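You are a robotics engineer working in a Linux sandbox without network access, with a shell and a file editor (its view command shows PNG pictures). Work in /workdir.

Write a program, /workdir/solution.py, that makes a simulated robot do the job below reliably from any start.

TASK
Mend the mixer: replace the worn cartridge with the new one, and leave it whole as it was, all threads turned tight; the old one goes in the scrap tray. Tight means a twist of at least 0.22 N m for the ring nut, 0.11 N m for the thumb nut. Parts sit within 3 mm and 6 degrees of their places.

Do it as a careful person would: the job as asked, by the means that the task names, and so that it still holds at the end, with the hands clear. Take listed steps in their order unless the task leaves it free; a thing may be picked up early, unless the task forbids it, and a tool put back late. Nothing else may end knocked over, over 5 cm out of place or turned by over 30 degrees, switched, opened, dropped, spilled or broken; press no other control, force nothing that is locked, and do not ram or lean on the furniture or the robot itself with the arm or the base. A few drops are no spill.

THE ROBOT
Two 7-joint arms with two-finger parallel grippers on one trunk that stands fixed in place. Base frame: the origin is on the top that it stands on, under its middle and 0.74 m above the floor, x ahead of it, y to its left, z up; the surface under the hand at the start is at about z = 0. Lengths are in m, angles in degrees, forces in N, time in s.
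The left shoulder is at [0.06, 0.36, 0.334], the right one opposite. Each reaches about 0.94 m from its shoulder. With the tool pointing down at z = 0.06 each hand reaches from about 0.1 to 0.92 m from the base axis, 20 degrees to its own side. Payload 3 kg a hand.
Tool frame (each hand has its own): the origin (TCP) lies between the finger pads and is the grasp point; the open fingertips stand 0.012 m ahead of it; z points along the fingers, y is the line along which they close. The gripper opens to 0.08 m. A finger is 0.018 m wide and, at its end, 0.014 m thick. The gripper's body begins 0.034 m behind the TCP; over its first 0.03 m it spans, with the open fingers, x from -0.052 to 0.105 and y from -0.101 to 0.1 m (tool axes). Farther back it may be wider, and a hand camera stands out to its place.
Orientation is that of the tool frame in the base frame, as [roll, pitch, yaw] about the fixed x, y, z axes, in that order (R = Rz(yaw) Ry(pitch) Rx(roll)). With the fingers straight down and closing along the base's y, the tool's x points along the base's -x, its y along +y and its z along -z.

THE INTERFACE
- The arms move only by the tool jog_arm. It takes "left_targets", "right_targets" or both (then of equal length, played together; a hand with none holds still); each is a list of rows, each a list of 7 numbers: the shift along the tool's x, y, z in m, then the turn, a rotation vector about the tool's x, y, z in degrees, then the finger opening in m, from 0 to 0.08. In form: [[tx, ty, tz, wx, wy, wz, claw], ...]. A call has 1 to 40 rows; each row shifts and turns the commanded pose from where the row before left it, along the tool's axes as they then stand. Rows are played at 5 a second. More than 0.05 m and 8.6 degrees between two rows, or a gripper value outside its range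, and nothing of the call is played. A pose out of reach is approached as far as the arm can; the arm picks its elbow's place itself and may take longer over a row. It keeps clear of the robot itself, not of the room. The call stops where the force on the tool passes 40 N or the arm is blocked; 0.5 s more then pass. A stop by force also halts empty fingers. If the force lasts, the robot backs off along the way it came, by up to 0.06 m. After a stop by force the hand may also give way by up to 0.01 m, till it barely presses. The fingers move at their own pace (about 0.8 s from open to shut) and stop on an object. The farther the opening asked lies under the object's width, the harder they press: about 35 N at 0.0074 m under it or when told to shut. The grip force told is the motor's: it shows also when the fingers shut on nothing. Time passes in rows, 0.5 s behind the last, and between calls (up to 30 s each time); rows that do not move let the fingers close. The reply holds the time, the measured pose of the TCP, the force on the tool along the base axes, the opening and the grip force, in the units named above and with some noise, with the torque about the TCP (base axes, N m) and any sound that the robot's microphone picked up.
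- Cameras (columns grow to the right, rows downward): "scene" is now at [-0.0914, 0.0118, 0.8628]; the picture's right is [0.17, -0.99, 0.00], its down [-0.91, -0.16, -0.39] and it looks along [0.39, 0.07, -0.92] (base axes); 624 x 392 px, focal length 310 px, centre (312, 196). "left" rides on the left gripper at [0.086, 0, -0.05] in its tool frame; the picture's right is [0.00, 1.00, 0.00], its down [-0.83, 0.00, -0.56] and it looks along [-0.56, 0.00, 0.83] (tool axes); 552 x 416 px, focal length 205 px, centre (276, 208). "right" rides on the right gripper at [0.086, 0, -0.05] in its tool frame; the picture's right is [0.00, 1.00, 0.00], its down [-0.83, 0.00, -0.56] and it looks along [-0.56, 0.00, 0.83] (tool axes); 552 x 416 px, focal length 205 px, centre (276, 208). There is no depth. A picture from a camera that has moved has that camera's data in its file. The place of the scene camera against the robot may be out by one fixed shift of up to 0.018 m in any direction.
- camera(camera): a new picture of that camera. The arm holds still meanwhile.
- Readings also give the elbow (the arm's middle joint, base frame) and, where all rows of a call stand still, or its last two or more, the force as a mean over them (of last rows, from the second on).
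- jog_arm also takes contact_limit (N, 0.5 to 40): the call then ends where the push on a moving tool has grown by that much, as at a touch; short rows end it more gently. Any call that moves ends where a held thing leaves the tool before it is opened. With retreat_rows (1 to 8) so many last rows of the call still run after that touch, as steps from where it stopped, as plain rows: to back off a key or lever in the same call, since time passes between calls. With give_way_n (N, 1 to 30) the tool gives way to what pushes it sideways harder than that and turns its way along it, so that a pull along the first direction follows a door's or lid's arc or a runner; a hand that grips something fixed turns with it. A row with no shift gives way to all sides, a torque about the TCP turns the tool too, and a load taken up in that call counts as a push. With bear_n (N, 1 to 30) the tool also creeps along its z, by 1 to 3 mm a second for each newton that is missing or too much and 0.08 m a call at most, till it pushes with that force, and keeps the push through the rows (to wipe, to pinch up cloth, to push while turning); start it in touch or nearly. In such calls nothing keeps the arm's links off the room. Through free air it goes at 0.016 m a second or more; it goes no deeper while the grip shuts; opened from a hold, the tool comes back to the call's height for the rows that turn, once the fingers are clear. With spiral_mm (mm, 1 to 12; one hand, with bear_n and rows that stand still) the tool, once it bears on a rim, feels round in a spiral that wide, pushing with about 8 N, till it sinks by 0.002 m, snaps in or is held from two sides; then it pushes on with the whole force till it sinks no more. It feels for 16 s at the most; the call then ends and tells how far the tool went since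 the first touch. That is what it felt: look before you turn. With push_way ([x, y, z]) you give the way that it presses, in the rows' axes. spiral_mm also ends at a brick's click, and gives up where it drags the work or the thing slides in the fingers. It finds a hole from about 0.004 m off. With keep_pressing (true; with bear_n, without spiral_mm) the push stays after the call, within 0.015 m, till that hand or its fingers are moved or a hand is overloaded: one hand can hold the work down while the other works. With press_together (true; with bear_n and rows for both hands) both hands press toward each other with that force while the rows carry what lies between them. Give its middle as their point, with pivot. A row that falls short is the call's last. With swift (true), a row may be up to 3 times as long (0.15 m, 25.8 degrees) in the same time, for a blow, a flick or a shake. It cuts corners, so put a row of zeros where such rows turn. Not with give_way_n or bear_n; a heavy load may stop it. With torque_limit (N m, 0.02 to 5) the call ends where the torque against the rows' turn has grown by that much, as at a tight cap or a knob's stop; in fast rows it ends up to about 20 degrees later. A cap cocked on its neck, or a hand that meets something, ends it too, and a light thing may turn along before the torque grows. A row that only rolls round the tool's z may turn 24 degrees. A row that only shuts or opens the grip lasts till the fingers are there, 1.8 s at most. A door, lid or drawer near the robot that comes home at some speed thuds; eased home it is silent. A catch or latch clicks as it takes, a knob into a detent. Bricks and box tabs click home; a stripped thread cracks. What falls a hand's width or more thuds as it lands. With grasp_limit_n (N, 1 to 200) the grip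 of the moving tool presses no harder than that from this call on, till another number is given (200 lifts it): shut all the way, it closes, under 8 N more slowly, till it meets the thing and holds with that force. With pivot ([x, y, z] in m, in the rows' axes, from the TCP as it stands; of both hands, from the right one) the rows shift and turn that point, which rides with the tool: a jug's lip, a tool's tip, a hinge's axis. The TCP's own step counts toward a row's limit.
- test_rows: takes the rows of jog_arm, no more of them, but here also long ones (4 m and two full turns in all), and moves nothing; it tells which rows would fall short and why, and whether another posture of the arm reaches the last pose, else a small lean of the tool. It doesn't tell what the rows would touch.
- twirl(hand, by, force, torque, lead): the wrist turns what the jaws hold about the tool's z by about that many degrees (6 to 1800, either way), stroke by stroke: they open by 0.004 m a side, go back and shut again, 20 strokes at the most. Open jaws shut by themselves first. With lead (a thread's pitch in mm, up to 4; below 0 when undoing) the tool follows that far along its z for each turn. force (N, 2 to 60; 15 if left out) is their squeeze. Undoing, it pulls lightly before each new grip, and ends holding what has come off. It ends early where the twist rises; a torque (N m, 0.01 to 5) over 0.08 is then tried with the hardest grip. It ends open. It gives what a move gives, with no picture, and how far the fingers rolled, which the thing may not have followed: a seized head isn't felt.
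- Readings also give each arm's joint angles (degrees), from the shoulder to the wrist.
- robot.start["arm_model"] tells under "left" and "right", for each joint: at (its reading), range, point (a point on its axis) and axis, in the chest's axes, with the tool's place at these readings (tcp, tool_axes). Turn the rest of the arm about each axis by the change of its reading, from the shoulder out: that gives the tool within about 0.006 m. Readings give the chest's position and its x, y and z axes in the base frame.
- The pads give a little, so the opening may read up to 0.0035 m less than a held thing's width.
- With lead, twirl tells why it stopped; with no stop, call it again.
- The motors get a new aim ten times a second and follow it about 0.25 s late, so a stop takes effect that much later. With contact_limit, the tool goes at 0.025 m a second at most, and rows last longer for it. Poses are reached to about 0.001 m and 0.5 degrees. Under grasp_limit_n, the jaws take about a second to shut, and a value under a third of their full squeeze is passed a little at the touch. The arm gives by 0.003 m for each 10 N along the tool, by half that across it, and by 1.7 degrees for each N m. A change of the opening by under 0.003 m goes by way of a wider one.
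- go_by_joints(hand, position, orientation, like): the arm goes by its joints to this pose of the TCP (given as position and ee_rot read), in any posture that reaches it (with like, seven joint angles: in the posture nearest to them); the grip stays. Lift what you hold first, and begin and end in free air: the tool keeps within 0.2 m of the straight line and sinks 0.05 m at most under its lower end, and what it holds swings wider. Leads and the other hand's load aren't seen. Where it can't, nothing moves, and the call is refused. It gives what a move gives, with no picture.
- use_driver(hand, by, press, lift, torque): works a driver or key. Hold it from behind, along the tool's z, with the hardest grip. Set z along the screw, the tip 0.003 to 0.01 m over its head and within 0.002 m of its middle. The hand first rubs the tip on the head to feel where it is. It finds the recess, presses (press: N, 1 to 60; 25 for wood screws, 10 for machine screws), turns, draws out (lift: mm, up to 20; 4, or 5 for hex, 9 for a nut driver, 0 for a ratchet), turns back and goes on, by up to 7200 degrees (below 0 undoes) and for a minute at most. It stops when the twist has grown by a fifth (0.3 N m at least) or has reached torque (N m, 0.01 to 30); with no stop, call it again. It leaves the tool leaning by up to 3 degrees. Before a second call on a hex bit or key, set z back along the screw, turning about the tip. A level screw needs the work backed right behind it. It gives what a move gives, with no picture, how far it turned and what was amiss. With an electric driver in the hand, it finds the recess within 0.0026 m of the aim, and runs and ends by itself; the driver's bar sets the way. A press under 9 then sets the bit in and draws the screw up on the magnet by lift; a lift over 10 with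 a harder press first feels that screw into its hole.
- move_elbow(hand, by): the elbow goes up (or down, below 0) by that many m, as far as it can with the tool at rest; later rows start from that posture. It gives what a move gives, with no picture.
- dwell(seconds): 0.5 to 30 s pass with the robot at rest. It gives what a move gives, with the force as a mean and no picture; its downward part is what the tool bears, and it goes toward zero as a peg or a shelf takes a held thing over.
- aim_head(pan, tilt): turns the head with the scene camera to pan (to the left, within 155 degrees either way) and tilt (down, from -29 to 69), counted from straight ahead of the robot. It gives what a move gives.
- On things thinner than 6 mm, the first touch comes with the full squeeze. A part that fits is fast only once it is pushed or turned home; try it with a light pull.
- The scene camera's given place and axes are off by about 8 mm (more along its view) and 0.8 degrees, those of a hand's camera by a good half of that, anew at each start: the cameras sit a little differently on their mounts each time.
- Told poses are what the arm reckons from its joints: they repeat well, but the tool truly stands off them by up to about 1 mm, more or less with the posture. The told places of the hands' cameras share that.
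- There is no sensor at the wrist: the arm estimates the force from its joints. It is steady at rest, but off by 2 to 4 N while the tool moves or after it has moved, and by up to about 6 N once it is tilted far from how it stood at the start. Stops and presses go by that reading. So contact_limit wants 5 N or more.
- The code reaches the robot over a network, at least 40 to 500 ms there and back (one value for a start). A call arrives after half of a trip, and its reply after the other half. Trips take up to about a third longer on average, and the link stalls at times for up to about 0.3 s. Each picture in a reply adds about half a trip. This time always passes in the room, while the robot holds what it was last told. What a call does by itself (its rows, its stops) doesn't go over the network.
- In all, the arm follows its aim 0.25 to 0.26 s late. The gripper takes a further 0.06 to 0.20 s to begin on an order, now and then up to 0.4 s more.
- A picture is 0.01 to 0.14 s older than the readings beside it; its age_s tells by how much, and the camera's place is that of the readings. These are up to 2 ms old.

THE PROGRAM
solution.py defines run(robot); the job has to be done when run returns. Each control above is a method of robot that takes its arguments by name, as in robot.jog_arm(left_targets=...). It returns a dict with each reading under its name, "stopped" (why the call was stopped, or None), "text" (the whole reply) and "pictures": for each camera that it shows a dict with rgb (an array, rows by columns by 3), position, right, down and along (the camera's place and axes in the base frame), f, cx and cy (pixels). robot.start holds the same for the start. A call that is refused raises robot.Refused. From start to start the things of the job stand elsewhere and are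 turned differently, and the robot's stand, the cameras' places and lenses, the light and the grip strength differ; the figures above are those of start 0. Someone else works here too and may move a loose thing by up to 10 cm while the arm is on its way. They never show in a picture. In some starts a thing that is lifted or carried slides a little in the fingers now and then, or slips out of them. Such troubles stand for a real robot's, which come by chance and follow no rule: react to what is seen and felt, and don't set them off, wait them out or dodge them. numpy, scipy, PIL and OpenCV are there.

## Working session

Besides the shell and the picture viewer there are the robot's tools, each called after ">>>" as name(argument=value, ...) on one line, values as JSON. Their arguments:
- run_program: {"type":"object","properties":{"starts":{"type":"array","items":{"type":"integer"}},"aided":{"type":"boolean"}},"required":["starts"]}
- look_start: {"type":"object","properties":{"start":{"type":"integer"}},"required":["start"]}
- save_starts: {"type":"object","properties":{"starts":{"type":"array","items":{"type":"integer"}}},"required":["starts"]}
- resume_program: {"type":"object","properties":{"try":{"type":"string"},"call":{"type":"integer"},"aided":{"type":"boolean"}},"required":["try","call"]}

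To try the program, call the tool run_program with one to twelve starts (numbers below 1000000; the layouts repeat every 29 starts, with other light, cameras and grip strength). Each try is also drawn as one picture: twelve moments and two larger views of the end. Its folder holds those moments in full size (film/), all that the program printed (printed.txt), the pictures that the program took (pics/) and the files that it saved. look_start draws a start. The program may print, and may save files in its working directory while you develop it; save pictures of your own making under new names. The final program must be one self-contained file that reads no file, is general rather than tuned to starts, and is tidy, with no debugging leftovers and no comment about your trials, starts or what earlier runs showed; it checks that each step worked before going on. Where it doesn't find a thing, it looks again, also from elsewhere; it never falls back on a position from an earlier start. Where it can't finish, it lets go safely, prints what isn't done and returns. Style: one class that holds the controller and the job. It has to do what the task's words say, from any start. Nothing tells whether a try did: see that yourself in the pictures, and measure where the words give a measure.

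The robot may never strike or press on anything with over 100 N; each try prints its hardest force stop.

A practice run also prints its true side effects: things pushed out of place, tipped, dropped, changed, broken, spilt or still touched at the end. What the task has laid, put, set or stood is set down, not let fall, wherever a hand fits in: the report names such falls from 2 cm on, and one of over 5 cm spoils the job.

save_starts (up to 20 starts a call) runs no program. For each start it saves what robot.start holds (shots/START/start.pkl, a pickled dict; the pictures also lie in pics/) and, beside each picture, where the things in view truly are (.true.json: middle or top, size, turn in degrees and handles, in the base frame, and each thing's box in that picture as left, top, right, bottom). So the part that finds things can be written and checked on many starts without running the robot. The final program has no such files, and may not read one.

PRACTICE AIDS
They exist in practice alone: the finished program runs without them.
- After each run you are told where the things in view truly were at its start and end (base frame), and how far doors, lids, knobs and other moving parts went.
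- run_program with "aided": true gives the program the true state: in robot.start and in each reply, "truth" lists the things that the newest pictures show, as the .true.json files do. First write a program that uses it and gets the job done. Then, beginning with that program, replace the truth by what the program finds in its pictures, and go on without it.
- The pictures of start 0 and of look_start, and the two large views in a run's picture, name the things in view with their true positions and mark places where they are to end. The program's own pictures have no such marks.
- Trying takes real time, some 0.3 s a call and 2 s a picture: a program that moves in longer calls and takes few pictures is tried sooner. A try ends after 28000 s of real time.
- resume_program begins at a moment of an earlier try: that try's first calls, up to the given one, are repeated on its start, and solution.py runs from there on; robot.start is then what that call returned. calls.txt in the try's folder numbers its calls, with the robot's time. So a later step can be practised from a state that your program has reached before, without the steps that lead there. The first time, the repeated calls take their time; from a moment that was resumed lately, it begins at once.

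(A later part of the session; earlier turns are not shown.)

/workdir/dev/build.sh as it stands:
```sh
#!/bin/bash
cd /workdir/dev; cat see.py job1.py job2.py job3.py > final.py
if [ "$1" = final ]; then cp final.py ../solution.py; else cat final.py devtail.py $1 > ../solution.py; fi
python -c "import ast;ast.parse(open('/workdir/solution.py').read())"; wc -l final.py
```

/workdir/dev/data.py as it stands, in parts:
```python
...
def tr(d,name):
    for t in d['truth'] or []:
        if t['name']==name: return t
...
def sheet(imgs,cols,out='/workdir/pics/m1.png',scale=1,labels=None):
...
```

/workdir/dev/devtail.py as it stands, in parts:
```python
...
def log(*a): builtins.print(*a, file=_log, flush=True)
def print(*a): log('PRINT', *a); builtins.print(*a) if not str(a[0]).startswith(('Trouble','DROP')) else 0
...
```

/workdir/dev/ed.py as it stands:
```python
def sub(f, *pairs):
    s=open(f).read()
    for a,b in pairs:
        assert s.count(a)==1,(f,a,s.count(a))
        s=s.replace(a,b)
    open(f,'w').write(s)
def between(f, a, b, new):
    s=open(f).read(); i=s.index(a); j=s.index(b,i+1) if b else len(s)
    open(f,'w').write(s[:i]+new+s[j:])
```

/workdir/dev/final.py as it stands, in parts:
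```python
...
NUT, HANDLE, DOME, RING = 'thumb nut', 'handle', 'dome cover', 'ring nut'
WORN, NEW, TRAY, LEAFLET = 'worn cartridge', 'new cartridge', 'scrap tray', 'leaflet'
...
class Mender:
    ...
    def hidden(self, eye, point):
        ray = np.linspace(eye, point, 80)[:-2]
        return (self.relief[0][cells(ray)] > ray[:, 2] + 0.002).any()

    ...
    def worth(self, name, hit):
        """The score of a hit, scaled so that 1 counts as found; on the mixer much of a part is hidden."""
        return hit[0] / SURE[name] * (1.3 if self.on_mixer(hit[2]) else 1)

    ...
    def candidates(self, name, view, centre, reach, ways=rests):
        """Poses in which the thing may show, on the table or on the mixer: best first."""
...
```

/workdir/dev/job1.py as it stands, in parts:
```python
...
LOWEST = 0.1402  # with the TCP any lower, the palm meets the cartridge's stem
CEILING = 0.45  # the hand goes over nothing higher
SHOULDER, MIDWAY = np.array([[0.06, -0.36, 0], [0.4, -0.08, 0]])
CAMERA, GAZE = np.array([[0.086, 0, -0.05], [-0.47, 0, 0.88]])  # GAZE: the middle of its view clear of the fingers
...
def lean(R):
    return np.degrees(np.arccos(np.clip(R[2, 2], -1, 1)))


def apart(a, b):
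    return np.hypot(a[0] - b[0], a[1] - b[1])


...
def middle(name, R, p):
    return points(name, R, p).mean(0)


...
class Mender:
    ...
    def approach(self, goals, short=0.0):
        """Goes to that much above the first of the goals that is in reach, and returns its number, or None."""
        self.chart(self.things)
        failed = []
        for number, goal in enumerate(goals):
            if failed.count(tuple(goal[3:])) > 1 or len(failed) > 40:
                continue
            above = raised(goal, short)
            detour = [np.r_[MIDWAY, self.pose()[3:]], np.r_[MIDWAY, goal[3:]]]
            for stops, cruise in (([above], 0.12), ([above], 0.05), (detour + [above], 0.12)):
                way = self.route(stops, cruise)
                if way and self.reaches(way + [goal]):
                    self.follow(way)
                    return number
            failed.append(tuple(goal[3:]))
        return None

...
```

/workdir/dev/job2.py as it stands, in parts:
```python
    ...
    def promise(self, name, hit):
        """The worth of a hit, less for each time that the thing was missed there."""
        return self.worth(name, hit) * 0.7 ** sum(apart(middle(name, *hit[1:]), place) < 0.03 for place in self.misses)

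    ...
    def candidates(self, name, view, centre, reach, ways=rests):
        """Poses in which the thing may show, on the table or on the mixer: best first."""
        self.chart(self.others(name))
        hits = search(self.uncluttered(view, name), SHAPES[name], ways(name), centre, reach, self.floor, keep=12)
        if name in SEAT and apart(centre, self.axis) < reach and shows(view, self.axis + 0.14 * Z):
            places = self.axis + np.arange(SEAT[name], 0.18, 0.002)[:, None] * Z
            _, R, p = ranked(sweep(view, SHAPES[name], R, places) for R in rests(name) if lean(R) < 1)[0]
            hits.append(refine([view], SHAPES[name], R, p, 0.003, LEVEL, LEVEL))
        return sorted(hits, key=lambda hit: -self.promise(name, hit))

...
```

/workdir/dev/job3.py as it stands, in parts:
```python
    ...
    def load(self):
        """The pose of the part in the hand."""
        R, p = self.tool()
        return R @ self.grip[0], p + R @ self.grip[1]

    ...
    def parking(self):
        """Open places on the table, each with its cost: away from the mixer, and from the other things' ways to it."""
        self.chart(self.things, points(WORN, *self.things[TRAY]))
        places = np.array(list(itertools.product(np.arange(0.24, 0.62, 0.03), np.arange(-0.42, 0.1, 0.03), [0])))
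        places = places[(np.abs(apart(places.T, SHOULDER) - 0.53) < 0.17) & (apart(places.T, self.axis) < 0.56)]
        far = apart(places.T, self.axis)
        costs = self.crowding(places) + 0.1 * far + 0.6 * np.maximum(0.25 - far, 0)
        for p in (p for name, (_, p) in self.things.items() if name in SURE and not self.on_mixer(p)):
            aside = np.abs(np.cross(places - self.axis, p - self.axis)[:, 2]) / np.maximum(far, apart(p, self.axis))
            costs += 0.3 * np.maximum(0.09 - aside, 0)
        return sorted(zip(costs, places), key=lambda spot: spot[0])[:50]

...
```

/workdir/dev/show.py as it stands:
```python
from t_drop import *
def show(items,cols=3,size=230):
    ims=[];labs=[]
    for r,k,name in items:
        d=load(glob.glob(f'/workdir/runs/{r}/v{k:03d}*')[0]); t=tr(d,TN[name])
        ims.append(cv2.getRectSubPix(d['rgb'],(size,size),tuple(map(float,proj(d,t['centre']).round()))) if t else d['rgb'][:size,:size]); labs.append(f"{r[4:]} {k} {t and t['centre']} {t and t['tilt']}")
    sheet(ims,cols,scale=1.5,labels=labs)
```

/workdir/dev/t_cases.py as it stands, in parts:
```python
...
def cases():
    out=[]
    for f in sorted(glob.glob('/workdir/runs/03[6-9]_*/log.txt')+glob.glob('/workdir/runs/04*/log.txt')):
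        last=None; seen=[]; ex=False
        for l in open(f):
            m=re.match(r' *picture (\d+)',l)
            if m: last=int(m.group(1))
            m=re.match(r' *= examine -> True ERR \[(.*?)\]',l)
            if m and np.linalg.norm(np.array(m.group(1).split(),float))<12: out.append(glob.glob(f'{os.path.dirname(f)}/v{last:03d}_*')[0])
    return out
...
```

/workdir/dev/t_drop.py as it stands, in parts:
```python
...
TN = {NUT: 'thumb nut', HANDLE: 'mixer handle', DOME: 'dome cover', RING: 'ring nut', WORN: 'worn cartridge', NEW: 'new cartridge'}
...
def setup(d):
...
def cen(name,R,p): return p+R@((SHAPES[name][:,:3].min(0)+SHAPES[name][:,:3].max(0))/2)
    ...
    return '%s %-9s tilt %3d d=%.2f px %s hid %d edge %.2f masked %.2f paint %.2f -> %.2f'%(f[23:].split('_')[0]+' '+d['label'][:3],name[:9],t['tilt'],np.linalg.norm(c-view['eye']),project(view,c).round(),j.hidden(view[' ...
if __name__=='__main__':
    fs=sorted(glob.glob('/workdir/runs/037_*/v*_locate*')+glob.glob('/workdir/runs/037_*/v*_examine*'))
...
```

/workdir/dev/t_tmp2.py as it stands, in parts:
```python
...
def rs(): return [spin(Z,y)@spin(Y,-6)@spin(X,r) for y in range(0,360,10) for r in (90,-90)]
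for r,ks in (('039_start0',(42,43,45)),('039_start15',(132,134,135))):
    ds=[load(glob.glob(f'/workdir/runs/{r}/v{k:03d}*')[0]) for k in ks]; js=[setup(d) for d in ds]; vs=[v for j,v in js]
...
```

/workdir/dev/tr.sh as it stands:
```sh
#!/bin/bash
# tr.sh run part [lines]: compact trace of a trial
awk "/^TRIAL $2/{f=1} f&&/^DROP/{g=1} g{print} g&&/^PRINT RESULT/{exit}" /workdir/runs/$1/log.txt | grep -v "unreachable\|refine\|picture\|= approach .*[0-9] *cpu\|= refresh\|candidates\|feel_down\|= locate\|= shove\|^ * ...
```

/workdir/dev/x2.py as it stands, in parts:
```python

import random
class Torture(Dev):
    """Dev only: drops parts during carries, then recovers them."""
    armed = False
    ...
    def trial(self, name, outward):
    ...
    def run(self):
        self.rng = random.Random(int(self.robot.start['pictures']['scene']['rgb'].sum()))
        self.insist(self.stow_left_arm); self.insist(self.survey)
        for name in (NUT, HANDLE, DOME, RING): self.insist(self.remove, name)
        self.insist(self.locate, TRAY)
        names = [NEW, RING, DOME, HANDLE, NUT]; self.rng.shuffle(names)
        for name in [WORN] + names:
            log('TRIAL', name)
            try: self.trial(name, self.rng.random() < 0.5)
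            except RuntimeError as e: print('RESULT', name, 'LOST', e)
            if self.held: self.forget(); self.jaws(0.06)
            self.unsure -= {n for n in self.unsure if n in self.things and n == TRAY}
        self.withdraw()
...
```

View /workdir/pics/m1.png

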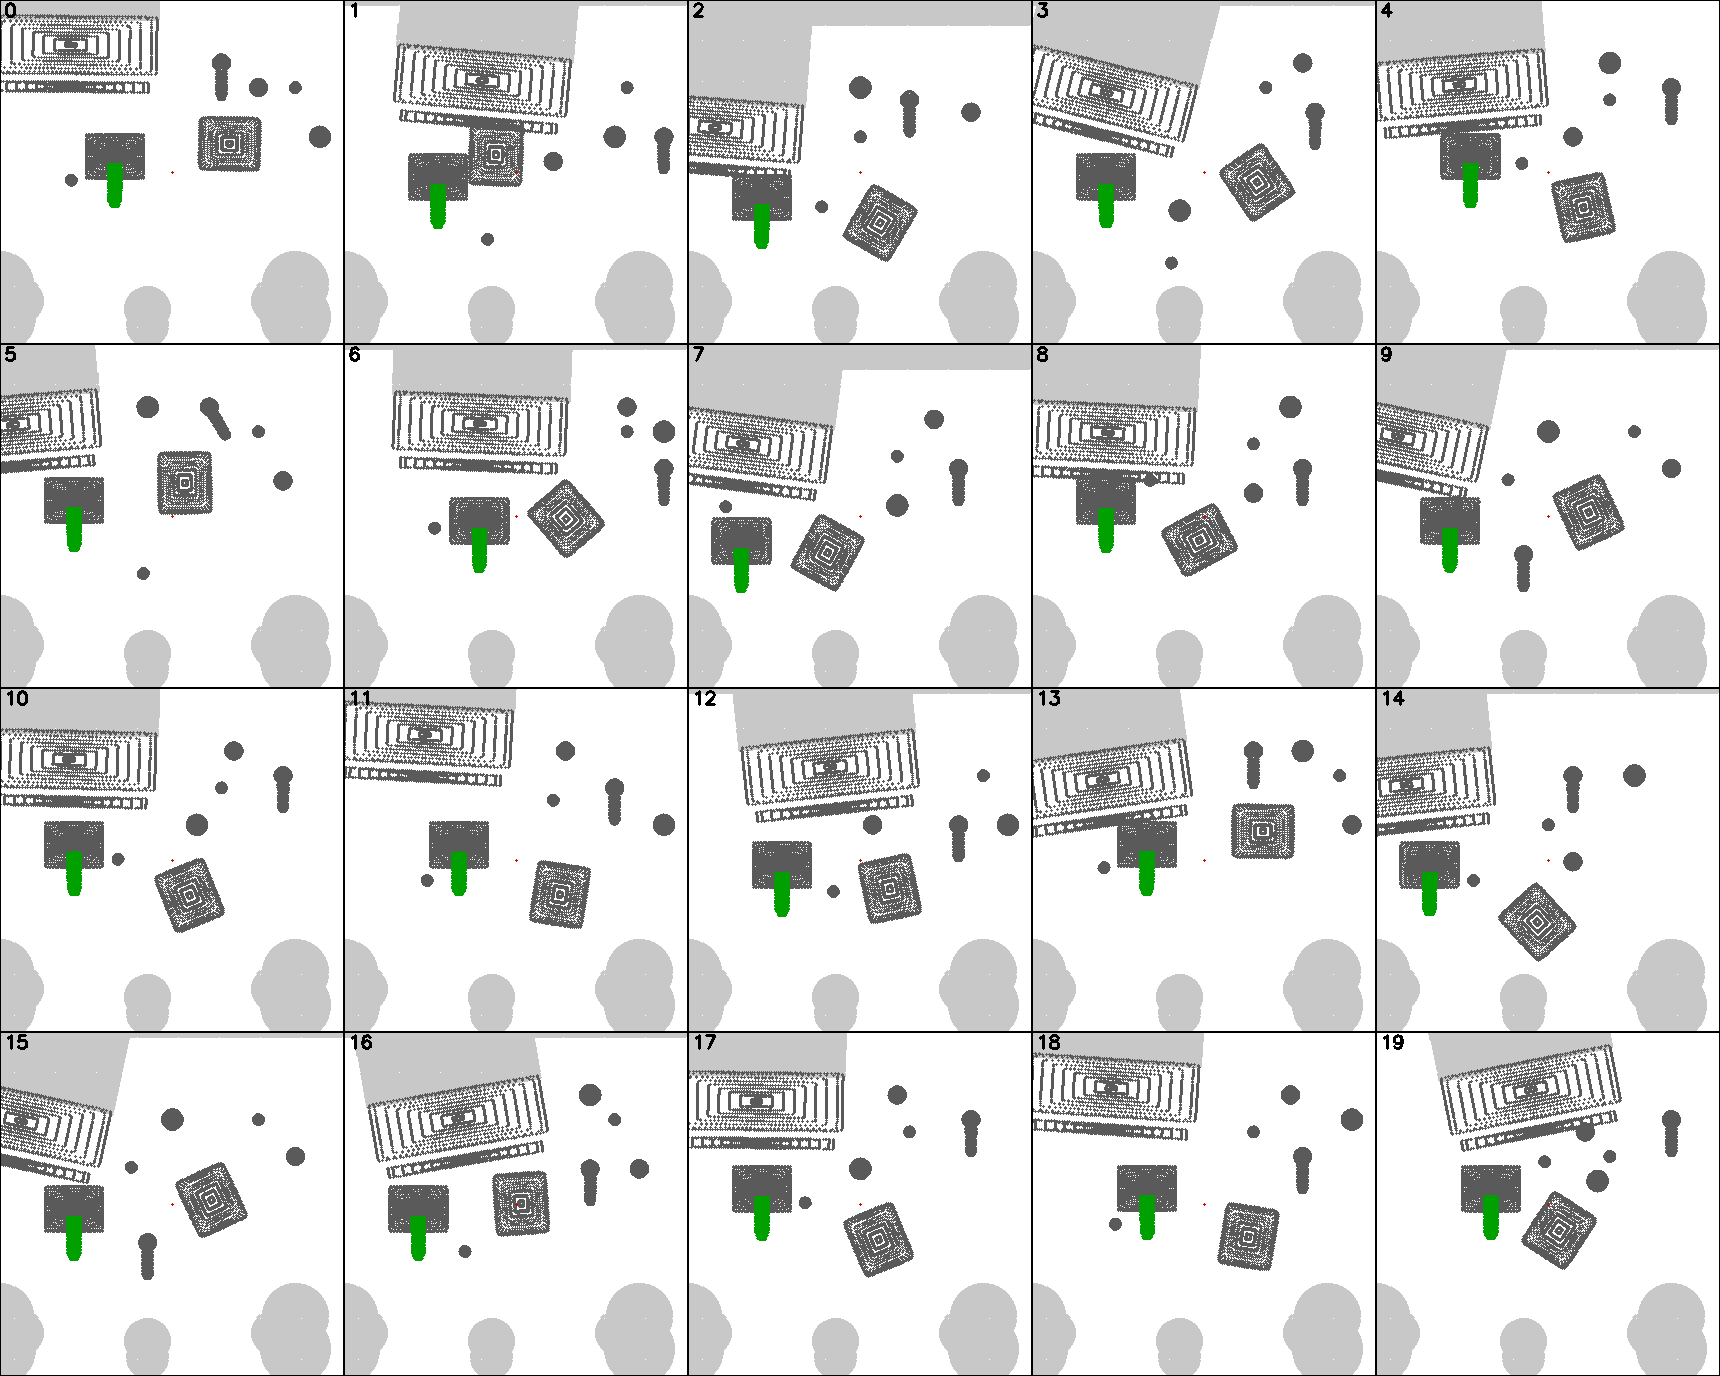

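```bash
cd /workdir/dev; python - <<'EOF'
from ed import *
sub('job3.py',
("(apart(places.T, self.axis) < 0.56)]", "(places[:, 1] > self.axis[1] - 0.58)]"))
sub('job1.py',
("(([above], 0.12), ([above], 0.05), (detour + [above], 0.12))", "(([above], CRUISE), ([above], 0.05), (detour + [above], CRUISE))"),
("CEILING = 0.45  # the hand goes over nothing higher\n", "CRUISE, CEILING = 0.097, 0.45  # the hand travels above any loose thing, and goes over nothing higher than that\n"))
EOF
./build.sh; cat > t_cand.py <<'EOF'
from t_drop import *
def one(a):
    f,name=a; d=load(f); j,v=setup(d); t=tr(d,TN[name])
    if not t: return f[14:]+' not in view'
    c=np.array(t['centre']); H=j.candidates(name,v,middle(name,*j.things[name]),0.16)
    return f[14:34]+' true %s tilt %d hid %d | '%(c,t['tilt'],j.hidden(v['eye'],c))+' '.join('%.2f(l%.0f,%.0fmm)'%(j.worth(name,h),lean(h[1]),1000*np.linalg.norm(cen(name,*h[1:])-c)) for h in H[:5])
if __name__=='__main__':
    A=[]
    for r,name in (('039_start5',DOME),('039_start5',HANDLE),('039_start0',HANDLE),('039_start15',HANDLE)):
        s=open(f'/workdir/runs/{r}/log.txt').read(); s=s[s.index('TRIAL '+name):]; s=s[s.index('DROP'):]
        import re
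        ks=[int(k) for k in re.findall(r'picture (\d+)',s)[:14]]
        A+=[(f,name) for k in ks for f in glob.glob(f'/workdir/runs/{r}/v{k:03d}_locate*')][:3]
    with Pool(2) as P:
        for x in P.map(one,A,1): print(x)
EOF
time python t_cand.py
```

```text
1215 final.py
039_start5/v034_loca true [0.436 0.113 0.025] tilt 21 hid 0 | 0.68(l5,145mm) 0.59(l180,30mm) 0.55(l90,33mm) 0.54(l90,12mm) 0.53(l90,178mm)
039_start5/v035_loca true [0.436 0.113 0.025] tilt 21 hid 0 | 0.98(l0,11mm) 0.92(l90,69mm) 0.92(l90,69mm) 0.85(l180,8mm) 0.69(l90,74mm)
039_start5/v045_loca true [0.436 0.113 0.025] tilt 21 hid 0 | 0.76(l90,144mm) 0.74(l90,184mm) 0.73(l90,142mm) 0.71(l90,200mm) 0.71(l90,200mm)
039_start5/v092_loca true [0.329 0.13  0.019] tilt 27 hid 0 | 0.89(l90,195mm) 0.82(l90,209mm) 0.80(l180,8mm) 0.78(l90,202mm) 0.75(l90,182mm)
039_start5/v102_loca true [0.329 0.13  0.019] tilt 27 hid 0 | 0.72(l90,190mm) 0.68(l90,186mm) 0.67(l90,188mm) 0.67(l90,179mm) 0.66(l90,210mm)
039_start0/v041_loca true [ 0.306 -0.04   0.017] tilt 90 hid 0 | 0.98(l90,4mm) 0.83(l90,2mm) 0.82(l90,48mm) 0.81(l90,41mm) 0.68(l90,86mm)
039_start0/v051_loca true [ 0.306 -0.04   0.017] tilt 90 hid 0 | 1.01(l180,12mm) 0.99(l180,51mm) 0.90(l180,41mm) 0.90(l180,13mm) 0.85(l90,47mm)
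039_start0/v052_loca true [ 0.306 -0.04   0.017] tilt 90 hid 0 | 1.08(l180,7mm) 0.99(l90,1mm) 0.97(l90,4mm) 0.95(l90,55mm) 0.94(l90,11mm)
039_start15/v132_loc true [0.231 0.401 0.017] tilt 90 hid 0 | 0.67(l3,243mm) 0.52(l90,104mm) 0.51(l90,12mm) 0.49(l90,385mm) 0.49(l90,385mm)
039_start15/v133_loc true [0.231 0.401 0.017] tilt 90 hid 0 | 1.00(l90,252mm) 0.99(l90,257mm) 0.89(l90,254mm) 0.77(l90,279mm) 0.74(l90,16mm)
039_start15/v136_loc true [0.231 0.401 0.017] tilt 90 hid 0 | 1.10(l180,10mm) 1.10(l180,10mm) 1.04(l90,3mm) 1.04(l90,3mm) 1.04(l90,3mm)
real	0m35.141s
user	1m3.945s
sys	0m0.357s
```

```bash
cd /workdir/dev; python - <<'EOF'
from ed import *
sub('job2.py',
("        return sorted(hits, key=lambda hit: -self.promise(name, hit))", "        return sorted(hits, key=lambda hit: apart(middle(name, *hit[1:]), centre) - self.promise(name, hit))"))
sub('x2.py',("names = [NEW, RING, DOME, HANDLE, NUT]; self.rng.shuffle(names)","names = [NEW, HANDLE, self.rng.choice([RING, DOME, NUT]), self.rng.choice([NEW, HANDLE])]; self.rng.shuffle(names); lost = set()"),
("            log('TRIAL', name)\n            try: self.trial(name, self.rng.random() < 0.5)\n            except RuntimeError as e: print('RESULT', name, 'LOST', e)",
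"            if name in lost: continue\n            log('TRIAL', name)\n            try: ok = self.trial(name, self.rng.random() < 0.5)\n            except RuntimeError as e: print('RESULT', name, 'LOST', e); ok = False\n            if not ok: lost.add(name)"),
("import random\n","import random\nTRIES = 3\n"))
EOF
./build.sh x2.py
```

```text
1215 final.py
```

>>> run_program(starts=[0,3,5,8,12,15], aided=true)

```text
start 0: the program ran to its end; ended at 3490 s after 1360 calls; force stops 0; side effects: mx worn was dropped, not set down; picture: runs/040_start0/film.png
truly, at the start (base frame, m): new cartridge middle [0.257, 0.005, 0.04], turned 62.0 degrees; dome cover middle [0.322, 0.13, 0.123], turned -90.0 degrees; mixer handle middle [0.289, 0.13, 0.156], turned -90.0 degrees; thumb nut middle [0.322, 0.13, 0.174], turned -90.0 degrees; scrap top [0.264, -0.135, 0.004], turned -78.0 degrees; leaflet middle [0.569, 0.02, 0.133], turned -82.0 degrees; scrap tray middle [0.264, -0.135, 0.014], turned -78.0 degrees
truly, at the end (base frame, m): new cartridge middle [0.421, -0.269, 0.04], turned 62.0 degrees; ring nut middle [0.601, -0.33, 0.012], turned 128.0 degrees; dome cover middle [0.419, -0.419, 0.018], turned -89.0 degrees; mixer handle middle [0.445, -0.077, 0.017], turned -43.0 degrees; thumb nut middle [0.54, -0.361, 0.009], turned -89.0 degrees; worn cartridge middle [0.303, 0.037, 0.015], turned 102.0 degrees; scrap top [0.264, -0.135, 0.004], turned -78.0 degrees; leaflet middle [0.573, 0.03, 0.133], turned -81.0 degrees; scrap tray middle [0.264, -0.135, 0.014], turned -78.0 degrees
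RESULT worn cartridge landed [0.301, 0.052, 0.015] tilt 86 FAILED in 107 s cpu 22 ERR [-0.3  0.6 -0.4] tilt 86/86
RESULT ring nut landed [0.409, 0.009, 0.012] tilt 180 OK in 167 s cpu 14 ERR [-1.  -0.   0.3] tilt 180/177
RESULT handle landed [0.445, -0.077, 0.017] tilt 90 FAILED in 2606 s cpu 1319 ERR [ 67.2 314.7  -7.9] tilt 90/94
RESULT new cartridge not dropped
t 3490.3 pictures 283 lowest elbow (0.3361, 0.224, -0.077) cpu 1396

start 3: the program ran to its end; ended at 4871 s after 2209 calls; force stops 0; side effects: none; picture: runs/040_start3/film.png
truly, at the start (base frame, m): new cartridge middle [0.423, 0.04, 0.04], turned -84.0 degrees; dome cover middle [0.322, 0.18, 0.123], turned -90.0 degrees; mixer handle middle [0.289, 0.18, 0.156], turned -90.0 degrees; thumb nut middle [0.322, 0.18, 0.174], turned -90.0 degrees; scrap top [0.345, -0.16, 0.004], turned -65.0 degrees; leaflet middle [0.553, 0.307, 0.133], turned -102.0 degrees
truly, at the end (base frame, m): new cartridge middle [0.541, -0.09, 0.04], turned -46.0 degrees; ring nut middle [0.45, -0.389, 0.012], turned -91.0 degrees; dome cover middle [0.73, -0.171, 0.024], turned -26.0 degrees; mixer handle middle [0.255, -0.027, 0.011], turned -148.0 degrees; thumb nut middle [0.54, -0.279, 0.009], turned -91.0 degrees; worn cartridge middle [0.357, -0.147, 0.017], turned 150.0 degrees; scrap top [0.345, -0.16, 0.004], turned -65.0 degrees; leaflet middle [0.553, 0.307, 0.133], turned -102.0 degrees
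RESULT worn cartridge landed [0.38, 0.368, 0.013] tilt 90 OK in 133 s cpu 20 ERR [ 0.7 -0.1 -0.7] tilt 90/90
RESULT handle landed [0.271, 0.062, 0.011] tilt 178 FAILED in 602 s cpu 206 ERR [ 1.6 -1.9 -4.1] tilt 178/177
RESULT dome cover landed [0.73, -0.171, 0.024] tilt 90 FAILED in 3163 s cpu 880 ERR [-371.4 -363.7    0. ] tilt 90/118
RESULT new cartridge landed [0.527, -0.148, 0.013] tilt 90 OK in 218 s cpu 24 ERR [ 0.1 -1.2 -1.1] tilt 90/91
RESULT new cartridge landed [0.571, -0.129, 0.013] tilt 90 OK in 108 s cpu 6 ERR [ 0.3 -1.7 -1.3] tilt 90/91
t 4870.9 pictures 472 lowest elbow (0.33, 0.1318, -0.0422) cpu 1175

start 5: the program ran to its end; ended at 1105 s after 585 calls; force stops 3, the hardest at 54 N; side effects: none; picture: runs/040_start5/film.png
truly, at the start (base frame, m): new cartridge middle [0.337, 0.073, 0.04], turned 30.0 degrees; dome cover middle [0.372, 0.18, 0.123], turned -90.0 degrees; mixer handle middle [0.339, 0.18, 0.156], turned -90.0 degrees; thumb nut middle [0.372, 0.18, 0.174], turned -90.0 degrees; scrap top [0.247, -0.104, 0.004], turned -68.0 degrees; leaflet middle [0.6, 0.193, 0.133], turned -92.0 degrees
truly, at the end (base frame, m): new cartridge middle [0.421, -0.06, 0.04], turned 70.0 degrees; ring nut middle [0.419, -0.271, 0.012], turned -97.0 degrees; dome cover middle [0.542, -0.361, 0.018], turned -90.0 degrees; mixer handle middle [0.567, -0.179, 0.013], turned -90.0 degrees; thumb nut middle [0.372, 0.18, 0.177], turned -21.0 degrees; worn cartridge middle [0.249, -0.103, 0.017], turned -60.0 degrees; scrap top [0.247, -0.104, 0.004], turned -68.0 degrees; leaflet middle [0.6, 0.193, 0.133], turned -92.0 degrees
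RESULT worn cartridge landed [0.267, 0.068, 0.013] tilt 90 OK in 76 s cpu 10 ERR [-0.5 -0.6 -1.3] tilt 90/92
RESULT new cartridge landed [0.411, 0.137, 0.025] tilt 90 OK in 155 s cpu 14 ERR [-0.6 -0.5 -1.9] tilt 90/91
RESULT handle landed [0.517, -0.165, 0.013] tilt 0 OK in 72 s cpu 19 ERR [-1.2 -0.7 -0. ] tilt 0/0
RESULT thumb nut landed [0.372, 0.18, 0.177] tilt 0 FAILED in 133 s cpu 8 ERR [-0.7 -0.6 -1.1] tilt 0/4
RESULT new cartridge landed [0.158, 0.245, 0.013] tilt 90 OK in 102 s cpu 10 ERR [-2.2  0.5 -3.1] tilt 90/94
t 1105.3 pictures 75 lowest elbow (0.403, 0.162, -0.058) cpu 98

start 8: the program ran to its end; ended at 1246 s after 524 calls; force stops 0; side effects: mx worn was dropped, not set down; picture: runs/040_start8/film.png
truly, at the start (base frame, m): new cartridge middle [0.474, 0.044, 0.04], turned 83.0 degrees; dome cover middle [0.372, 0.08, 0.123], turned -90.0 degrees; mixer handle middle [0.339, 0.08, 0.156], turned -90.0 degrees; thumb nut middle [0.372, 0.08, 0.174], turned -90.0 degrees; scrap top [0.176, -0.147, 0.004], turned -83.0 degrees; leaflet middle [0.641, 0.091, 0.133], turned -96.0 degrees
truly, at the end (base frame, m): new cartridge middle [0.6, -0.391, 0.04], turned -100.0 degrees; ring nut middle [0.48, -0.15, 0.012], turned -37.0 degrees; dome cover middle [0.48, -0.419, 0.018], turned -90.0 degrees; mixer handle middle [0.541, -0.258, 0.013], turned -59.0 degrees; thumb nut middle [0.363, -0.182, 0.009], turned -131.0 degrees; worn cartridge middle [0.181, -0.109, 0.017], turned -101.0 degrees; scrap top [0.176, -0.147, 0.004], turned -83.0 degrees; leaflet middle [0.641, 0.091, 0.133], turned -96.0 degrees; scrap tray middle [0.176, -0.147, 0.014], turned -83.0 degrees
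RESULT worn cartridge landed [0.181, -0.109, 0.017] tilt 90 OK in 63 s cpu 14 ERR [ 0.1 -1.1 -1. ] tilt 90/92
RESULT handle landed [0.466, -0.173, 0.013] tilt 0 OK in 85 s cpu 21 ERR [-0.  0. -0.] tilt 0/0
RESULT new cartridge landed [0.41, -0.085, 0.013] tilt 90 OK in 144 s cpu 13 ERR [ 0.8 -0.1 -1.6] tilt 90/92
RESULT handle landed [0.465, -0.155, 0.013] tilt 0 OK in 86 s cpu 24 ERR [-0.4  0.6 -0. ] tilt 0/0
RESULT ring nut landed [0.361, -0.182, 0.012] tilt 0 OK in 126 s cpu 14 ERR [-0.2 -0.4  0.1] tilt 0/0
t 1245.4 pictures 77 lowest elbow (0.435, 0.3699, -0.382) cpu 146

start 12: the program ran to its end; ended at 1043 s after 501 calls; force stops 0; side effects: none; picture: runs/040_start12/film.png
truly, at the start (base frame, m): new cartridge middle [0.354, -0.01, 0.04], turned 168.0 degrees; dome cover middle [0.372, 0.18, 0.123], turned -90.0 degrees; mixer handle middle [0.339, 0.18, 0.156], turned -90.0 degrees; thumb nut middle [0.372, 0.18, 0.174], turned -90.0 degrees; scrap top [0.26, -0.154, 0.004], turned -106.0 degrees; leaflet middle [0.614, 0.088, 0.133], turned -99.0 degrees
truly, at the end (base frame, m): new cartridge middle [0.602, -0.144, 0.013], turned -24.0 degrees; ring nut middle [0.422, -0.238, 0.012], turned -91.0 degrees; dome cover middle [0.239, 0.033, 0.018], turned -95.0 degrees; mixer handle middle [0.419, -0.389, 0.013], turned -90.0 degrees; thumb nut middle [0.542, -0.27, 0.009], turned -91.0 degrees; worn cartridge middle [0.249, -0.15, 0.016], turned -30.0 degrees; scrap top [0.26, -0.154, 0.004], turned -106.0 degrees; leaflet middle [0.614, 0.088, 0.133], turned -99.0 degrees
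RESULT worn cartridge landed [0.29, 0.038, 0.013] tilt 90 OK in 80 s cpu 10 ERR [-0.7 -2.4 -1.3] tilt 90/91
RESULT new cartridge landed [0.623, -0.335, 0.013] tilt 90 OK in 122 s cpu 9 ERR [-0.6 -0.5 -1. ] tilt 90/90
RESULT ring nut landed [0.413, -0.165, 0.012] tilt 0 OK in 61 s cpu 6 ERR [-0.9 -1.4  0.1] tilt 0/0
RESULT handle landed [0.446, -0.358, 0.013] tilt 0 OK in 76 s cpu 19 ERR [-2.7 -0.5 -0. ] tilt 0/0
RESULT new cartridge landed [0.602, -0.144, 0.013] tilt 90 FAILED in 73 s cpu 16 ERR [-1.7 -1.5 -0.7] tilt 90/91
t 1042.7 pictures 69 lowest elbow (0.3419, 0.3799, -0.2951) cpu 99

start 15: the program ran to its end; ended at 965 s after 505 calls; force stops 0; side effects: none; picture: runs/040_start15/film.png
truly, at the start (base frame, m): new cartridge middle [0.131, 0.122, 0.04], turned 62.0 degrees; dome cover middle [0.372, 0.23, 0.123], turned -90.0 degrees; mixer handle middle [0.339, 0.23, 0.156], turned -90.0 degrees; thumb nut middle [0.372, 0.23, 0.174], turned -90.0 degrees; scrap top [0.475, -0.042, 0.004], turned -83.0 degrees; scrap tray middle [0.475, -0.042, 0.014], turned -83.0 degrees; leaflet middle [0.603, 0.359, 0.133], turned -86.0 degrees
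truly, at the end (base frame, m): new cartridge middle [0.54, -0.33, 0.04], turned -144.0 degrees; ring nut middle [0.599, -0.18, 0.012], turned -91.0 degrees; dome cover middle [0.332, -0.061, 0.018], turned -91.0 degrees; mixer handle middle [0.434, -0.212, 0.013], turned -150.0 degrees; thumb nut middle [0.269, 0.0, 0.009], turned -31.0 degrees; worn cartridge middle [0.474, -0.052, 0.017], turned 91.0 degrees; scrap top [0.475, -0.044, 0.004], turned -82.0 degrees; leaflet middle [0.603, 0.359, 0.133], turned -86.0 degrees; scrap tray middle [0.475, -0.044, 0.014], turned -82.0 degrees
RESULT worn cartridge landed [0.411, 0.002, 0.027] tilt 74 OK in 70 s cpu 10 ERR [0.1 1.  0.1] tilt 74/74
RESULT dome cover landed [0.334, -0.064, 0.018] tilt 0 OK in 48 s cpu 9 ERR [-0.7  1.5 -0.4] tilt 0/0
RESULT handle landed [0.297, 0.116, 0.013] tilt 0 OK in 99 s cpu 22 ERR [-0.8  1.2 -0. ] tilt 0/0
RESULT new cartridge landed [0.451, 0.11, 0.013] tilt 90 OK in 103 s cpu 14 ERR [-0.   1.2 -0.6] tilt 90/91
RESULT new cartridge landed [0.363, 0.051, 0.04] tilt 0 OK in 61 s cpu 10 ERR [ 0.1  1.  -0.7] tilt 0/0
t 964.6 pictures 72 lowest elbow (0.4171, 0.3669, -0.286) cpu 105
```

```bash
cd /workdir/dev; ./tr.sh 040_start0 "worn" 40 200; echo; echo ======; awk '/^TRIAL new/{n++} n==2' ../runs/040_start12/log.txt | awk '/^DROP/{g=1} g' | grep -v "refine\|picture\|candidates" | sed 's/  */ /g; s/cpu.*//' | cut -c1-200 | awk '!/unreach/ || c++<12' | head -70
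```

```text
DROP worn cartridge row 4 of 18
 > dwell {'seconds': 2} t=452.2 [ 0.3103 0.0254 0.1298 0.2 -0.1 ] F=[0.2, 1.3, 1.4] gap=0.0 
PRINT dropped: the worn cartridge slipped out of the fingers
 = examine -> True ERR [-0.3 0.6 -0.4] tilt 86/86 
scrap t=465.5
 = recheck scrap tray view -> True ERR [ 1.7 -1. 10.3] tilt None/0 
 = recheck worn cartridge view -> True ERR [ 0.2 0.1 -0.4] tilt 86/86 
 pick worn cartridge t=477.2
 = grips worn cartridge False -> [0: ] 
 = approach [0: ] 0.0450 -> None 
 = pushes worn cartridge -> [0: ] 
 = approach [0: ] 0.0500 -> None 
PRINT Trouble: the worn cartridge lies out of reach.
scrap t=482.3
 = recheck scrap tray view -> True ERR [ 1.7 -1.3 10.3] tilt None/0 
 = examine -> True ERR [-0.5 -0.2 -1.2] tilt 86/86 
 pick worn cartridge t=500.4
 = grips worn cartridge False -> [0: ] 
 = approach [0: ] 0.0450 -> None 
 = pushes worn cartridge -> [0: ] 
 = approach [0: ] 0.0500 -> None 
PRINT Trouble: the worn cartridge lies out of reach.
scrap t=508.4
 = recheck scrap tray view -> True ERR [ 2.8 2.9 10.3] tilt None/0 
 = examine -> True ERR [-0.5 -0.1 -0.9] tilt 86/86 
 pick worn cartridge t=554.1
 = grips worn cartridge False -> [0: ] 
 = approach [0: ] 0.0450 -> None 
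 = pushes worn cartridge -> [0: ] 
 = approach [0: ] 0.0500 -> None 
PRINT Trouble: the worn cartridge lies out of reach.
PRINT RESULT worn cartridge landed [0.301, 0.052, 0.015] tilt 86 FAILED in 107 s 

======
DROP new cartridge row 8 of 29
> dwell {'seconds': 2} t=962.2 [ 0.5167 -0.1821 0.2092 -0.1003 0.1 ] F=[0.6, -2.1, -0.7] gap=0.0 
PRINT dropped: the new cartridge slipped out of the fingers
locate new cartridge t=962.2
 = approach [36: [ 0.5167 -0.182 0.22 -0.0918 0. ] [ 0.5167 -0.182 0.22 29.9082 0. ]] -> 0 
 examine new cartridge lean 90 [ 0.5848 -0.1809 0.0121] t=964.1
 = approach [33: [ 0.4993 -0.1472 0.1147 -0.0918 -20. ] [ 0.5393 -0.1473 0.2458 -0.0918 0. ]] -> 0 
 = approach [33: [ 0.5991 -0.2474 0.11 89.9082 -20. ] [ 0.5993 -0.1474 0.321 119.9082 0. ]] -> 0 
 = examine -> True ERR [-1.7 -1.5 -0.7] tilt 90/91 
 = locate -> None ERR [-1.7 -1.5 -0.7] tilt 90/91 
locate new cartridge t=979.6
 = approach [33: [ 0.5691 -0.2 0.22 59.9082 0. ] [ 0.5992 -0.1481 0.321 89.9082 0. ]] -> 0 
 = recheck new cartridge view -> True ERR [-1.9 -1.2 -0.7] tilt 90/91 
 = refresh view -> False 
 = locate -> None ERR [-1.9 -1.2 -0.7] tilt 90/91 
pick new cartridge False t=987.0
 = grips new cartridge False -> [0: ] 
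 = approach [0: ] 0.0450 -> None 
 shove new cartridge t=988.9
 = pushes new cartridge -> [0: ] 
 = approach [0: ] 0.0500 -> None 
PRINT Trouble: the new cartridge lies out of reach.
locate new cartridge t=993.4
 = approach [33: [ 0.5689 -0.1997 0.22 59.9082 0. ] [ 0.547 -0.1777 0.2246 29.9082 0. ]] -> 0 
 examine new cartridge lean 90 [ 0.5842 -0.1811 0.0121] t=995.3
 = approach [33: [ 0.569 -0.1997 0.2151 59.9082 0. ] [ 0.549 -0.2343 0.11 59.9082 -20. ]] -> 0 
 = approach [33: [ 0.5991 -0.1478 0.321 179.9082 0. ] [ 0.5991 -0.1478 0.3211 149.9082 0. ]] -> 0 
 = examine -> True ERR [-2. -1.1 -0.8] tilt 90/92 
 = locate -> None ERR [-2. -1.1 -0.8] tilt 90/92 
pick new cartridge False t=1005.6
 = grips new cartridge False -> [0: ] 
 = approach [0: ] 0.0450 -> None 
 shove new cartridge t=1009.2
 = pushes new cartridge -> [0: ] 
 = approach [0: ] 0.0500 -> None 
PRINT Trouble: the new cartridge lies out of reach.
locate new cartridge t=1013.3
 = approach [33: [ 0.5989 -0.1477 0.321 179.9082 0. ] [ 0.5989 -0.1477 0.321 149.9082 0. ]] -> 0 
 examine new cartridge lean 90 [ 0.5835 -0.1802 0.0121] t=1016.6
 = approach [33: [ 0.5985 -0.147 0.321 179.9082 0. ] [ 0.5985 -0.147 0.321 149.9082 0. ]] -> 0 
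 = approach [33: [ 0.5985 -0.147 0.321 -30.0918 0. ] [ 0.4985 -0.1468 0.1328 -0.0918 -20. ]] -> 0 
 = examine -> True ERR [-2.8 -1.4 -1.6] tilt 90/99 
 = locate -> None ERR [-2.8 -1.4 -1.6] tilt 90/99 
pick new cartridge False t=1030.6
 = grips new cartridge False -> [0: ] 
 = approach [0: ] 0.0450 -> None 
 shove new cartridge t=1034.1
 = pushes new cartridge -> [0: ] 
 = approach [0: ] 0.0500 -> None 
PRINT Trouble: the new cartridge lies out of reach.
PRINT RESULT new cartridge landed [0.602, -0.144, 0.013] tilt 90 FAILED in 73 s 
withdraw t=1035.6
 = approach [2: [ 0.3706 0.1789 0.34 -0.0918 0. ] [ 0.3706 0.1789 0.34 179.9082 0. ]] 0.0000 -> 0 
 = withdraw -> None 
```

```bash
cd /workdir/dev; ./tr.sh 040_start3 "handle" 70 200; echo ====;  ./tr.sh 040_start0 "handle" 24 200
```

```text
DROP handle row 12 of 18
> dwell {'seconds': 2} t=663.0 [ 0.3233 0.1789 0.1849 -0.1005 0.3 ] F=[0.1, -0.4, -0.1] gap=0.0 
PRINT dropped: the handle slipped out of the fingers
 = examine -> True ERR [ 1.6 -1.9 -4.1] tilt 178/177 
 = recheck handle view -> True ERR [ 2.9 -3.1 -4.1] tilt 178/177 
pick handle False t=699.6
 = grips handle False -> [16: [5: [ 0.2545 0.051 0.014 22.3058 0. ] 0.0463] [5: [ 0.2545 0.051 0.014 202.3058 0. ] 0.0463]] 
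 = recheck handle view 0.7000 -> True ERR [ 2.1 -0.2 -4.1] tilt 178/177 
 > jog_arm {'contact_limit': 8} t=715.5 [ 0.2534 0.0551 0.0141 20.2002 -0.1 ] F=[0.7, -0.7, -0.6] gap=0.0459 
 = pick -> False 
set_down t=719.4
 > jog_arm {'contact_limit': 5} t=731.8 [ 0.2407 0.0001 0.0145 120.1997 0.1 ] F=[-0.3, -0.4, -1.1] gap=0.0236 TRUE rel [-11.7 17.9 -2.5] tilt 178 yaw -149.0 
 = examine -> True ERR [ 0.3 -0.6 -1. ] tilt 178/176 
 = set_down -> None 
pick handle True t=762.7
 = grips handle True -> [0: ] 
 = approach [0: ] 0.0450 -> None 
 = pushes handle -> [4017: [3: [0.2628 0.0373 0.0142 0. 0. ] [-0.0348 -0.0093 0. 0. 0. ]] [3: [ 0.2628 0.0373 0.0142 30. 0. ] [-0.0348 -0.0093 0. 0. 0. ]]] 
 > jog_arm {'contact_limit': 10} t=792.6 [0.2277 0.0284 0.0144 0.0002 0.1 ] F=[0.6, -0.5, -0.9] gap=0.0 
 = examine -> True ERR [ 0.5 -0.9 -0.5] tilt 178/177 
 = grips handle False -> [66: [5: [ 0.1974 0.0429 0.0175 75.4023 0. ] 0.0648] [5: [ 0.1974 0.0429 0.0175 90.4023 0. ] 0.0628]] 
 = recheck handle view 0.7000 -> True ERR [-0.3 -0.5 -0.5] tilt 178/177 
 > jog_arm {'contact_limit': 8} t=840.9 [ 0.1963 0.0435 0.0166 76.3 0. ] F=[0.4, 0.5, -1.2] gap=0.0648 
 = pick -> False 
set_down t=845.4
 > jog_arm {'contact_limit': 5} t=855.6 [ 0.2396 -0.0006 0.0173 90.2 0. ] F=[-0.1, -0.3, -1.6] gap=0.0425 TRUE rel [ 16.4 -28.4 -6.3] tilt 178 yaw -149.0 stopped in row 12 (right hand): TOUCH
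 = examine -> True ERR [ 1.1 0.9 -3.5] tilt 178/174 
 = set_down -> None 
pick handle True t=890.4
 = grips handle True -> [0: ] 
 = approach [0: ] 0.0450 -> None 
 = pushes handle -> [0: ] 
 = approach [0: ] 0.0500 -> None 
PRINT Trouble: the handle lies out of reach.
 = examine -> True ERR [ 0.6 0.8 -3.9] tilt 178/176 
pick handle False t=936.7
 = grips handle False -> [64: [5: [ 0.2379 0.0001 0.0161 93.825 0. ] 0.0638] [5: [ 0.2379 0.0001 0.0161 108.825 0. ] 0.0631]] 
 = recheck handle view 0.7000 -> True ERR [ 0.5 1. -3.9] tilt 178/176 
 > jog_arm {'contact_limit': 8} t=960.0 [ 0.2376 0.0003 0.0154 93.9 -0.3 ] F=[1.5, -0.2, -0.7] gap=0.0642 
 = pick -> False 
set_down t=967.0
 > jog_arm {'contact_limit': 5} t=975.7 [ 0.2398 0.0004 0.016 89.9995 0.3 ] F=[1.1, -1.2, -0.9] gap=0.0426 TRUE rel [ 15.2 -30.4 -5. ] tilt 177 yaw -153.0 stopped in row 13 (right hand): TOUCH
 = examine -> True ERR [ 0.7 0.3 -3.6] tilt 178/175 
 = set_down -> None 
pick handle True t=1009.5
 = grips handle True -> [0: ] 
 = approach [0: ] 0.0450 -> None 
 = pushes handle -> [0: ] 
 = approach [0: ] 0.0500 -> None 
PRINT Trouble: the handle lies out of reach.
 = examine -> True ERR [-0.2 -0.4 0.4] tilt 178/176 
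pick handle False t=1053.2
 = grips handle False -> [58: [5: [ 0.2403 0.0004 0.0184 100.119 0. ] 0.0633] [5: [ 0.2403 0.0004 0.0184 85.119 0. ] 0.0649]] 
 = recheck handle view 0.7000 -> True ERR [ 0.7 -2.1 0.4] tilt 178/176 
 > jog_arm {'contact_limit': 8} t=1076.3 [ 0.2407 -0.0012 0.0187 100.8 -0.2 ] F=[0.0, 0.5, -0.7] gap=0.0637 
 = pick -> False 
set_down t=1083.2
 > jog_arm {'contact_limit': 5} t=1093.3 [ 0.24 0.0003 0.0181 89.6997 0.1 ] F=[-0.7, -0.1, 0.6] gap=0.0413 TRUE rel [ 9. -30.3 -7.1] tilt 178 yaw -164.0 stopped in row 13 (right hand): TOUCH
 = examine -> True ERR [ 0.4 -1.6 -0.1] tilt 178/179 
 = set_down -> None 
pick handle True t=1128.8
 = grips handle True -> [0: ] 
 = approach [0: ] 0.0450 -> None 
 = pushes handle -> [6148: [3: [ 0.2891 -0.0324 0.0148 0. 0. ] [-0.0348 0.0093 0. 0. 0. ]] [3: [ 0.3002 -0.0353 0.0148 30. 0. ] [-0.0348 0.0093 0. 0. 0. ]]] 
 > jog_arm {'contact_limit': 10} t=1157.5 [ 0.2548 -0.0233 0.0149 -0.2 -0.1 ] F=[1.3, -0.3, -1.3] gap=0.0 
 = examine -> True ERR [-0.4 -0.8 -0.7] tilt 178/172 
 = grips handle False -> [42: [5: [ 0.2288 0.0041 0.0187 94.2197 0. ] 0.0644] [5: [ 0.2333 -0.0507 0.0149 94.2197 0. ] 0.0472]] 
 = recheck handle view 0.7000 -> True ERR [ 0.6 -2.1 -0.7] tilt 178/172 
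 > jog_arm {'contact_limit': 8} t=1204.8 [ 0.2296 0.0028 0.0176 93.8 0. ] F=[1.0, 1.3, -0.2] gap=0.0642 
 = pick -> False 
====
DROP handle row 5 of 23
 > dwell {'seconds': 2} t=807.0 [ 0.3541 -0.0032 0.1205 0.0002 -0.1 ] F=[1.5, 1.1, 1.3] gap=0.0 
PRINT dropped: the handle slipped out of the fingers
 = examine -> False ERR [-189.8 14.5 -0.8] tilt 90/90 
 = examine -> False ERR [-99.9 -45.4 -0.8] tilt 90/90 
 = examine -> False ERR [-98.6 -16.2 -0.8] tilt 90/90 
 = examine -> False ERR [-70. 178.6 11.5] tilt 90/90 
 = examine -> False ERR [ 55.3 328.6 -0.8] tilt 90/90 
 = examine -> False ERR [-149.9 -119.9 -0.8] tilt 90/90 
 = examine -> False ERR [-377.8 55.1 -4.3] tilt 90/180 
 = examine -> False ERR [ 54.8 300.9 -0.8] tilt 90/90 
 = examine -> False ERR [-123.2 288. -0.8] tilt 90/90 
 = examine -> False ERR [124.8 319.4 -0.8] tilt 90/90 
 = examine -> False ERR [188.4 324.7 -0.8] tilt 90/90 
 = examine -> False ERR [122.8 318.3 -0.8] tilt 90/90 
 = examine -> False ERR [122.8 318.3 -0.8] tilt 90/90 
 = examine -> False ERR [108.4 320. -0.8] tilt 90/90 
 = examine -> False ERR [-103.1 -61.5 -0.8] tilt 90/90 
 = examine -> False ERR [ 166. -114.3 -0.8] tilt 90/90 
 = examine -> False ERR [ 166. -114.2 -0.8] tilt 90/90 
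 = examine -> False ERR [ -95.7 -529.5 -0.8] tilt 90/90 
 = examine -> False ERR [ -95.7 -529.6 -0.8] tilt 90/90 
 = examine -> False ERR [-165.2 -528.3 -0.8] tilt 90/90 
 = examine -> False ERR [ 12.6 -537. -0.8] tilt 90/90 
```

```bash
cd /workdir/dev; for a in "040_start0 worn" "040_start0 handle" "040_start3 handle" "040_start3 dome"; do set -- $a; awk "/^TRIAL $2/{f=1} f&&/^DROP/{g=1} g&&/picture/{printf \"%s \", \$2; n++} n>5{exit}" ../runs/$1/log.txt; echo; done; ls ../runs/040_start12/v* | tail -12 | xargs -n1 basename | tr '\n' ' '; awk '/^TRIAL handle/{f=1} f&&/^DROP/{g=1} g{print; n++} n>16{exit}' ../runs/040_start0/log.txt | cut -c1-220
```

```text
18 19 20 21 22 23 
54 55 56 57 58 59 
37 38 39 40 41 42 
80 81 82 83 84 85 
v058_locate_newcartridge.pkl v059_pick_newcartridge.pkl v060_locate_newcartridge.pkl v061_examine_newcartridge.pkl v062_examine_newcartridge.pkl v063_locate_newcartridge.pkl v064_locate_newcartridge.pkl v065_examine_newcartridge.pkl v066_examine_newcartridge.pkl v067_locate_newcartridge.pkl v068_examine_newcartridge.pkl v069_examine_newcartridge.pkl DROP handle row 5 of 23
  > dwell {'seconds': 2} t=807.0 [ 0.3541 -0.0032  0.1205  0.0002 -0.1   ] F=[1.5, 1.1, 1.3] gap=0.0    
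PRINT dropped: the handle slipped out of the fingers
locate handle t=807.0
  = approach [36: [ 0.3278 -0.0033  0.22   -0.1803  0.    ] [ 0.3278 -0.0033  0.22   29.8197  0.    ]] -> 0  cpu 0.0
  picture 54 at [ 0.328 -0.003  0.22   0.1   -0.1  ]
  = candidates handle view [ 0.3278 -0.0033  0.0252] 0.1600 -> [13: (0.31 lean 90 [ 0.2864 -0.0441  0.0197]) (0.29 lean 90 [ 0.2755 -0.0465  0.0197])]  cpu 7.6
  examine handle lean 90 [ 0.2864 -0.0441  0.0197] t=809.3
    = approach [37: [ 0.2748 -0.0465  0.11   -0.1803  0.    ] [ 0.2748 -0.0465  0.11   29.8197  0.    ]] -> 0  cpu 0.0
    picture 55 at [ 0.275 -0.047  0.11  -0.5    0.1  ]
    = candidates handle view [ 0.2632 -0.0634  0.017 ] 0.0300 <function rests at 0x7f05d5973b00> -> [12: (0.28 lean 90 [ 0.2883 -0.0409  0.0197]) (0.24 lean 90 [ 0.2907 -0.0435  0.0197])]  cpu 0.9
    = candidates handle view [ 0.2632 -0.0634  0.017 ] 0.0300 <function leanings at 0x7f05d5973ba0> -> [12: (0.26 lean 70 [ 0.2911 -0.0444  0.0185]) (0.26 lean 70 [ 0.291  -0.0444  0.0185])]  cpu 2.4
    = approach [37: [ 0.2748 -0.0465  0.11   59.8197  0.    ] [  0.2748  -0.0465   0.11   179.8197   0.    ]] -> 0  cpu 0.0
    picture 56 at [ 0.274 -0.046  0.11  59.8    0.2  ]
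    = candidates handle view [ 0.2632 -0.0634  0.017 ] 0.0300 <function rests at 0x7f05d5973b00> -> [12: (0.18 lean 90 [ 0.2458 -0.0458  0.0197]) (0.18 lean 90 [ 0.2935 -0.0355  0.0197])]  cpu 1.0
    = candidates handle view [ 0.2632 -0.0634  0.017 ] 0.0300 <function leanings at 0x7f05d5973ba0> -> [12: (0.22 lean 70 [ 0.2405 -0.082   0.0185]) (0.22 lean 110 [ 0.2646 -0.0444  0.026 ])]  cpu 2.4
    = approach [37: [  0.2748  -0.0465   0.11   179.8197   0.    ] [  0.2748  -0.0465   0.11   209.8197   0.    ]] -> 0  cpu 0.0
```

```bash
cd /workdir/dev; python - <<'EOF'
from show import *
ims=[];labs=[]
for r,k in (('040_start0',19),('040_start0',54),('040_start12',61),('040_start3',40),('040_start12',62),('040_start0',20)):
    d=load(glob.glob(f'/workdir/runs/{r}/v{k:03d}*')[0]); ims.append(d['rgb']); labs.append(f'{r} {k}')
sheet(ims,3,scale=1.15,labels=labs)
EOF
```

```text
(no output)
```

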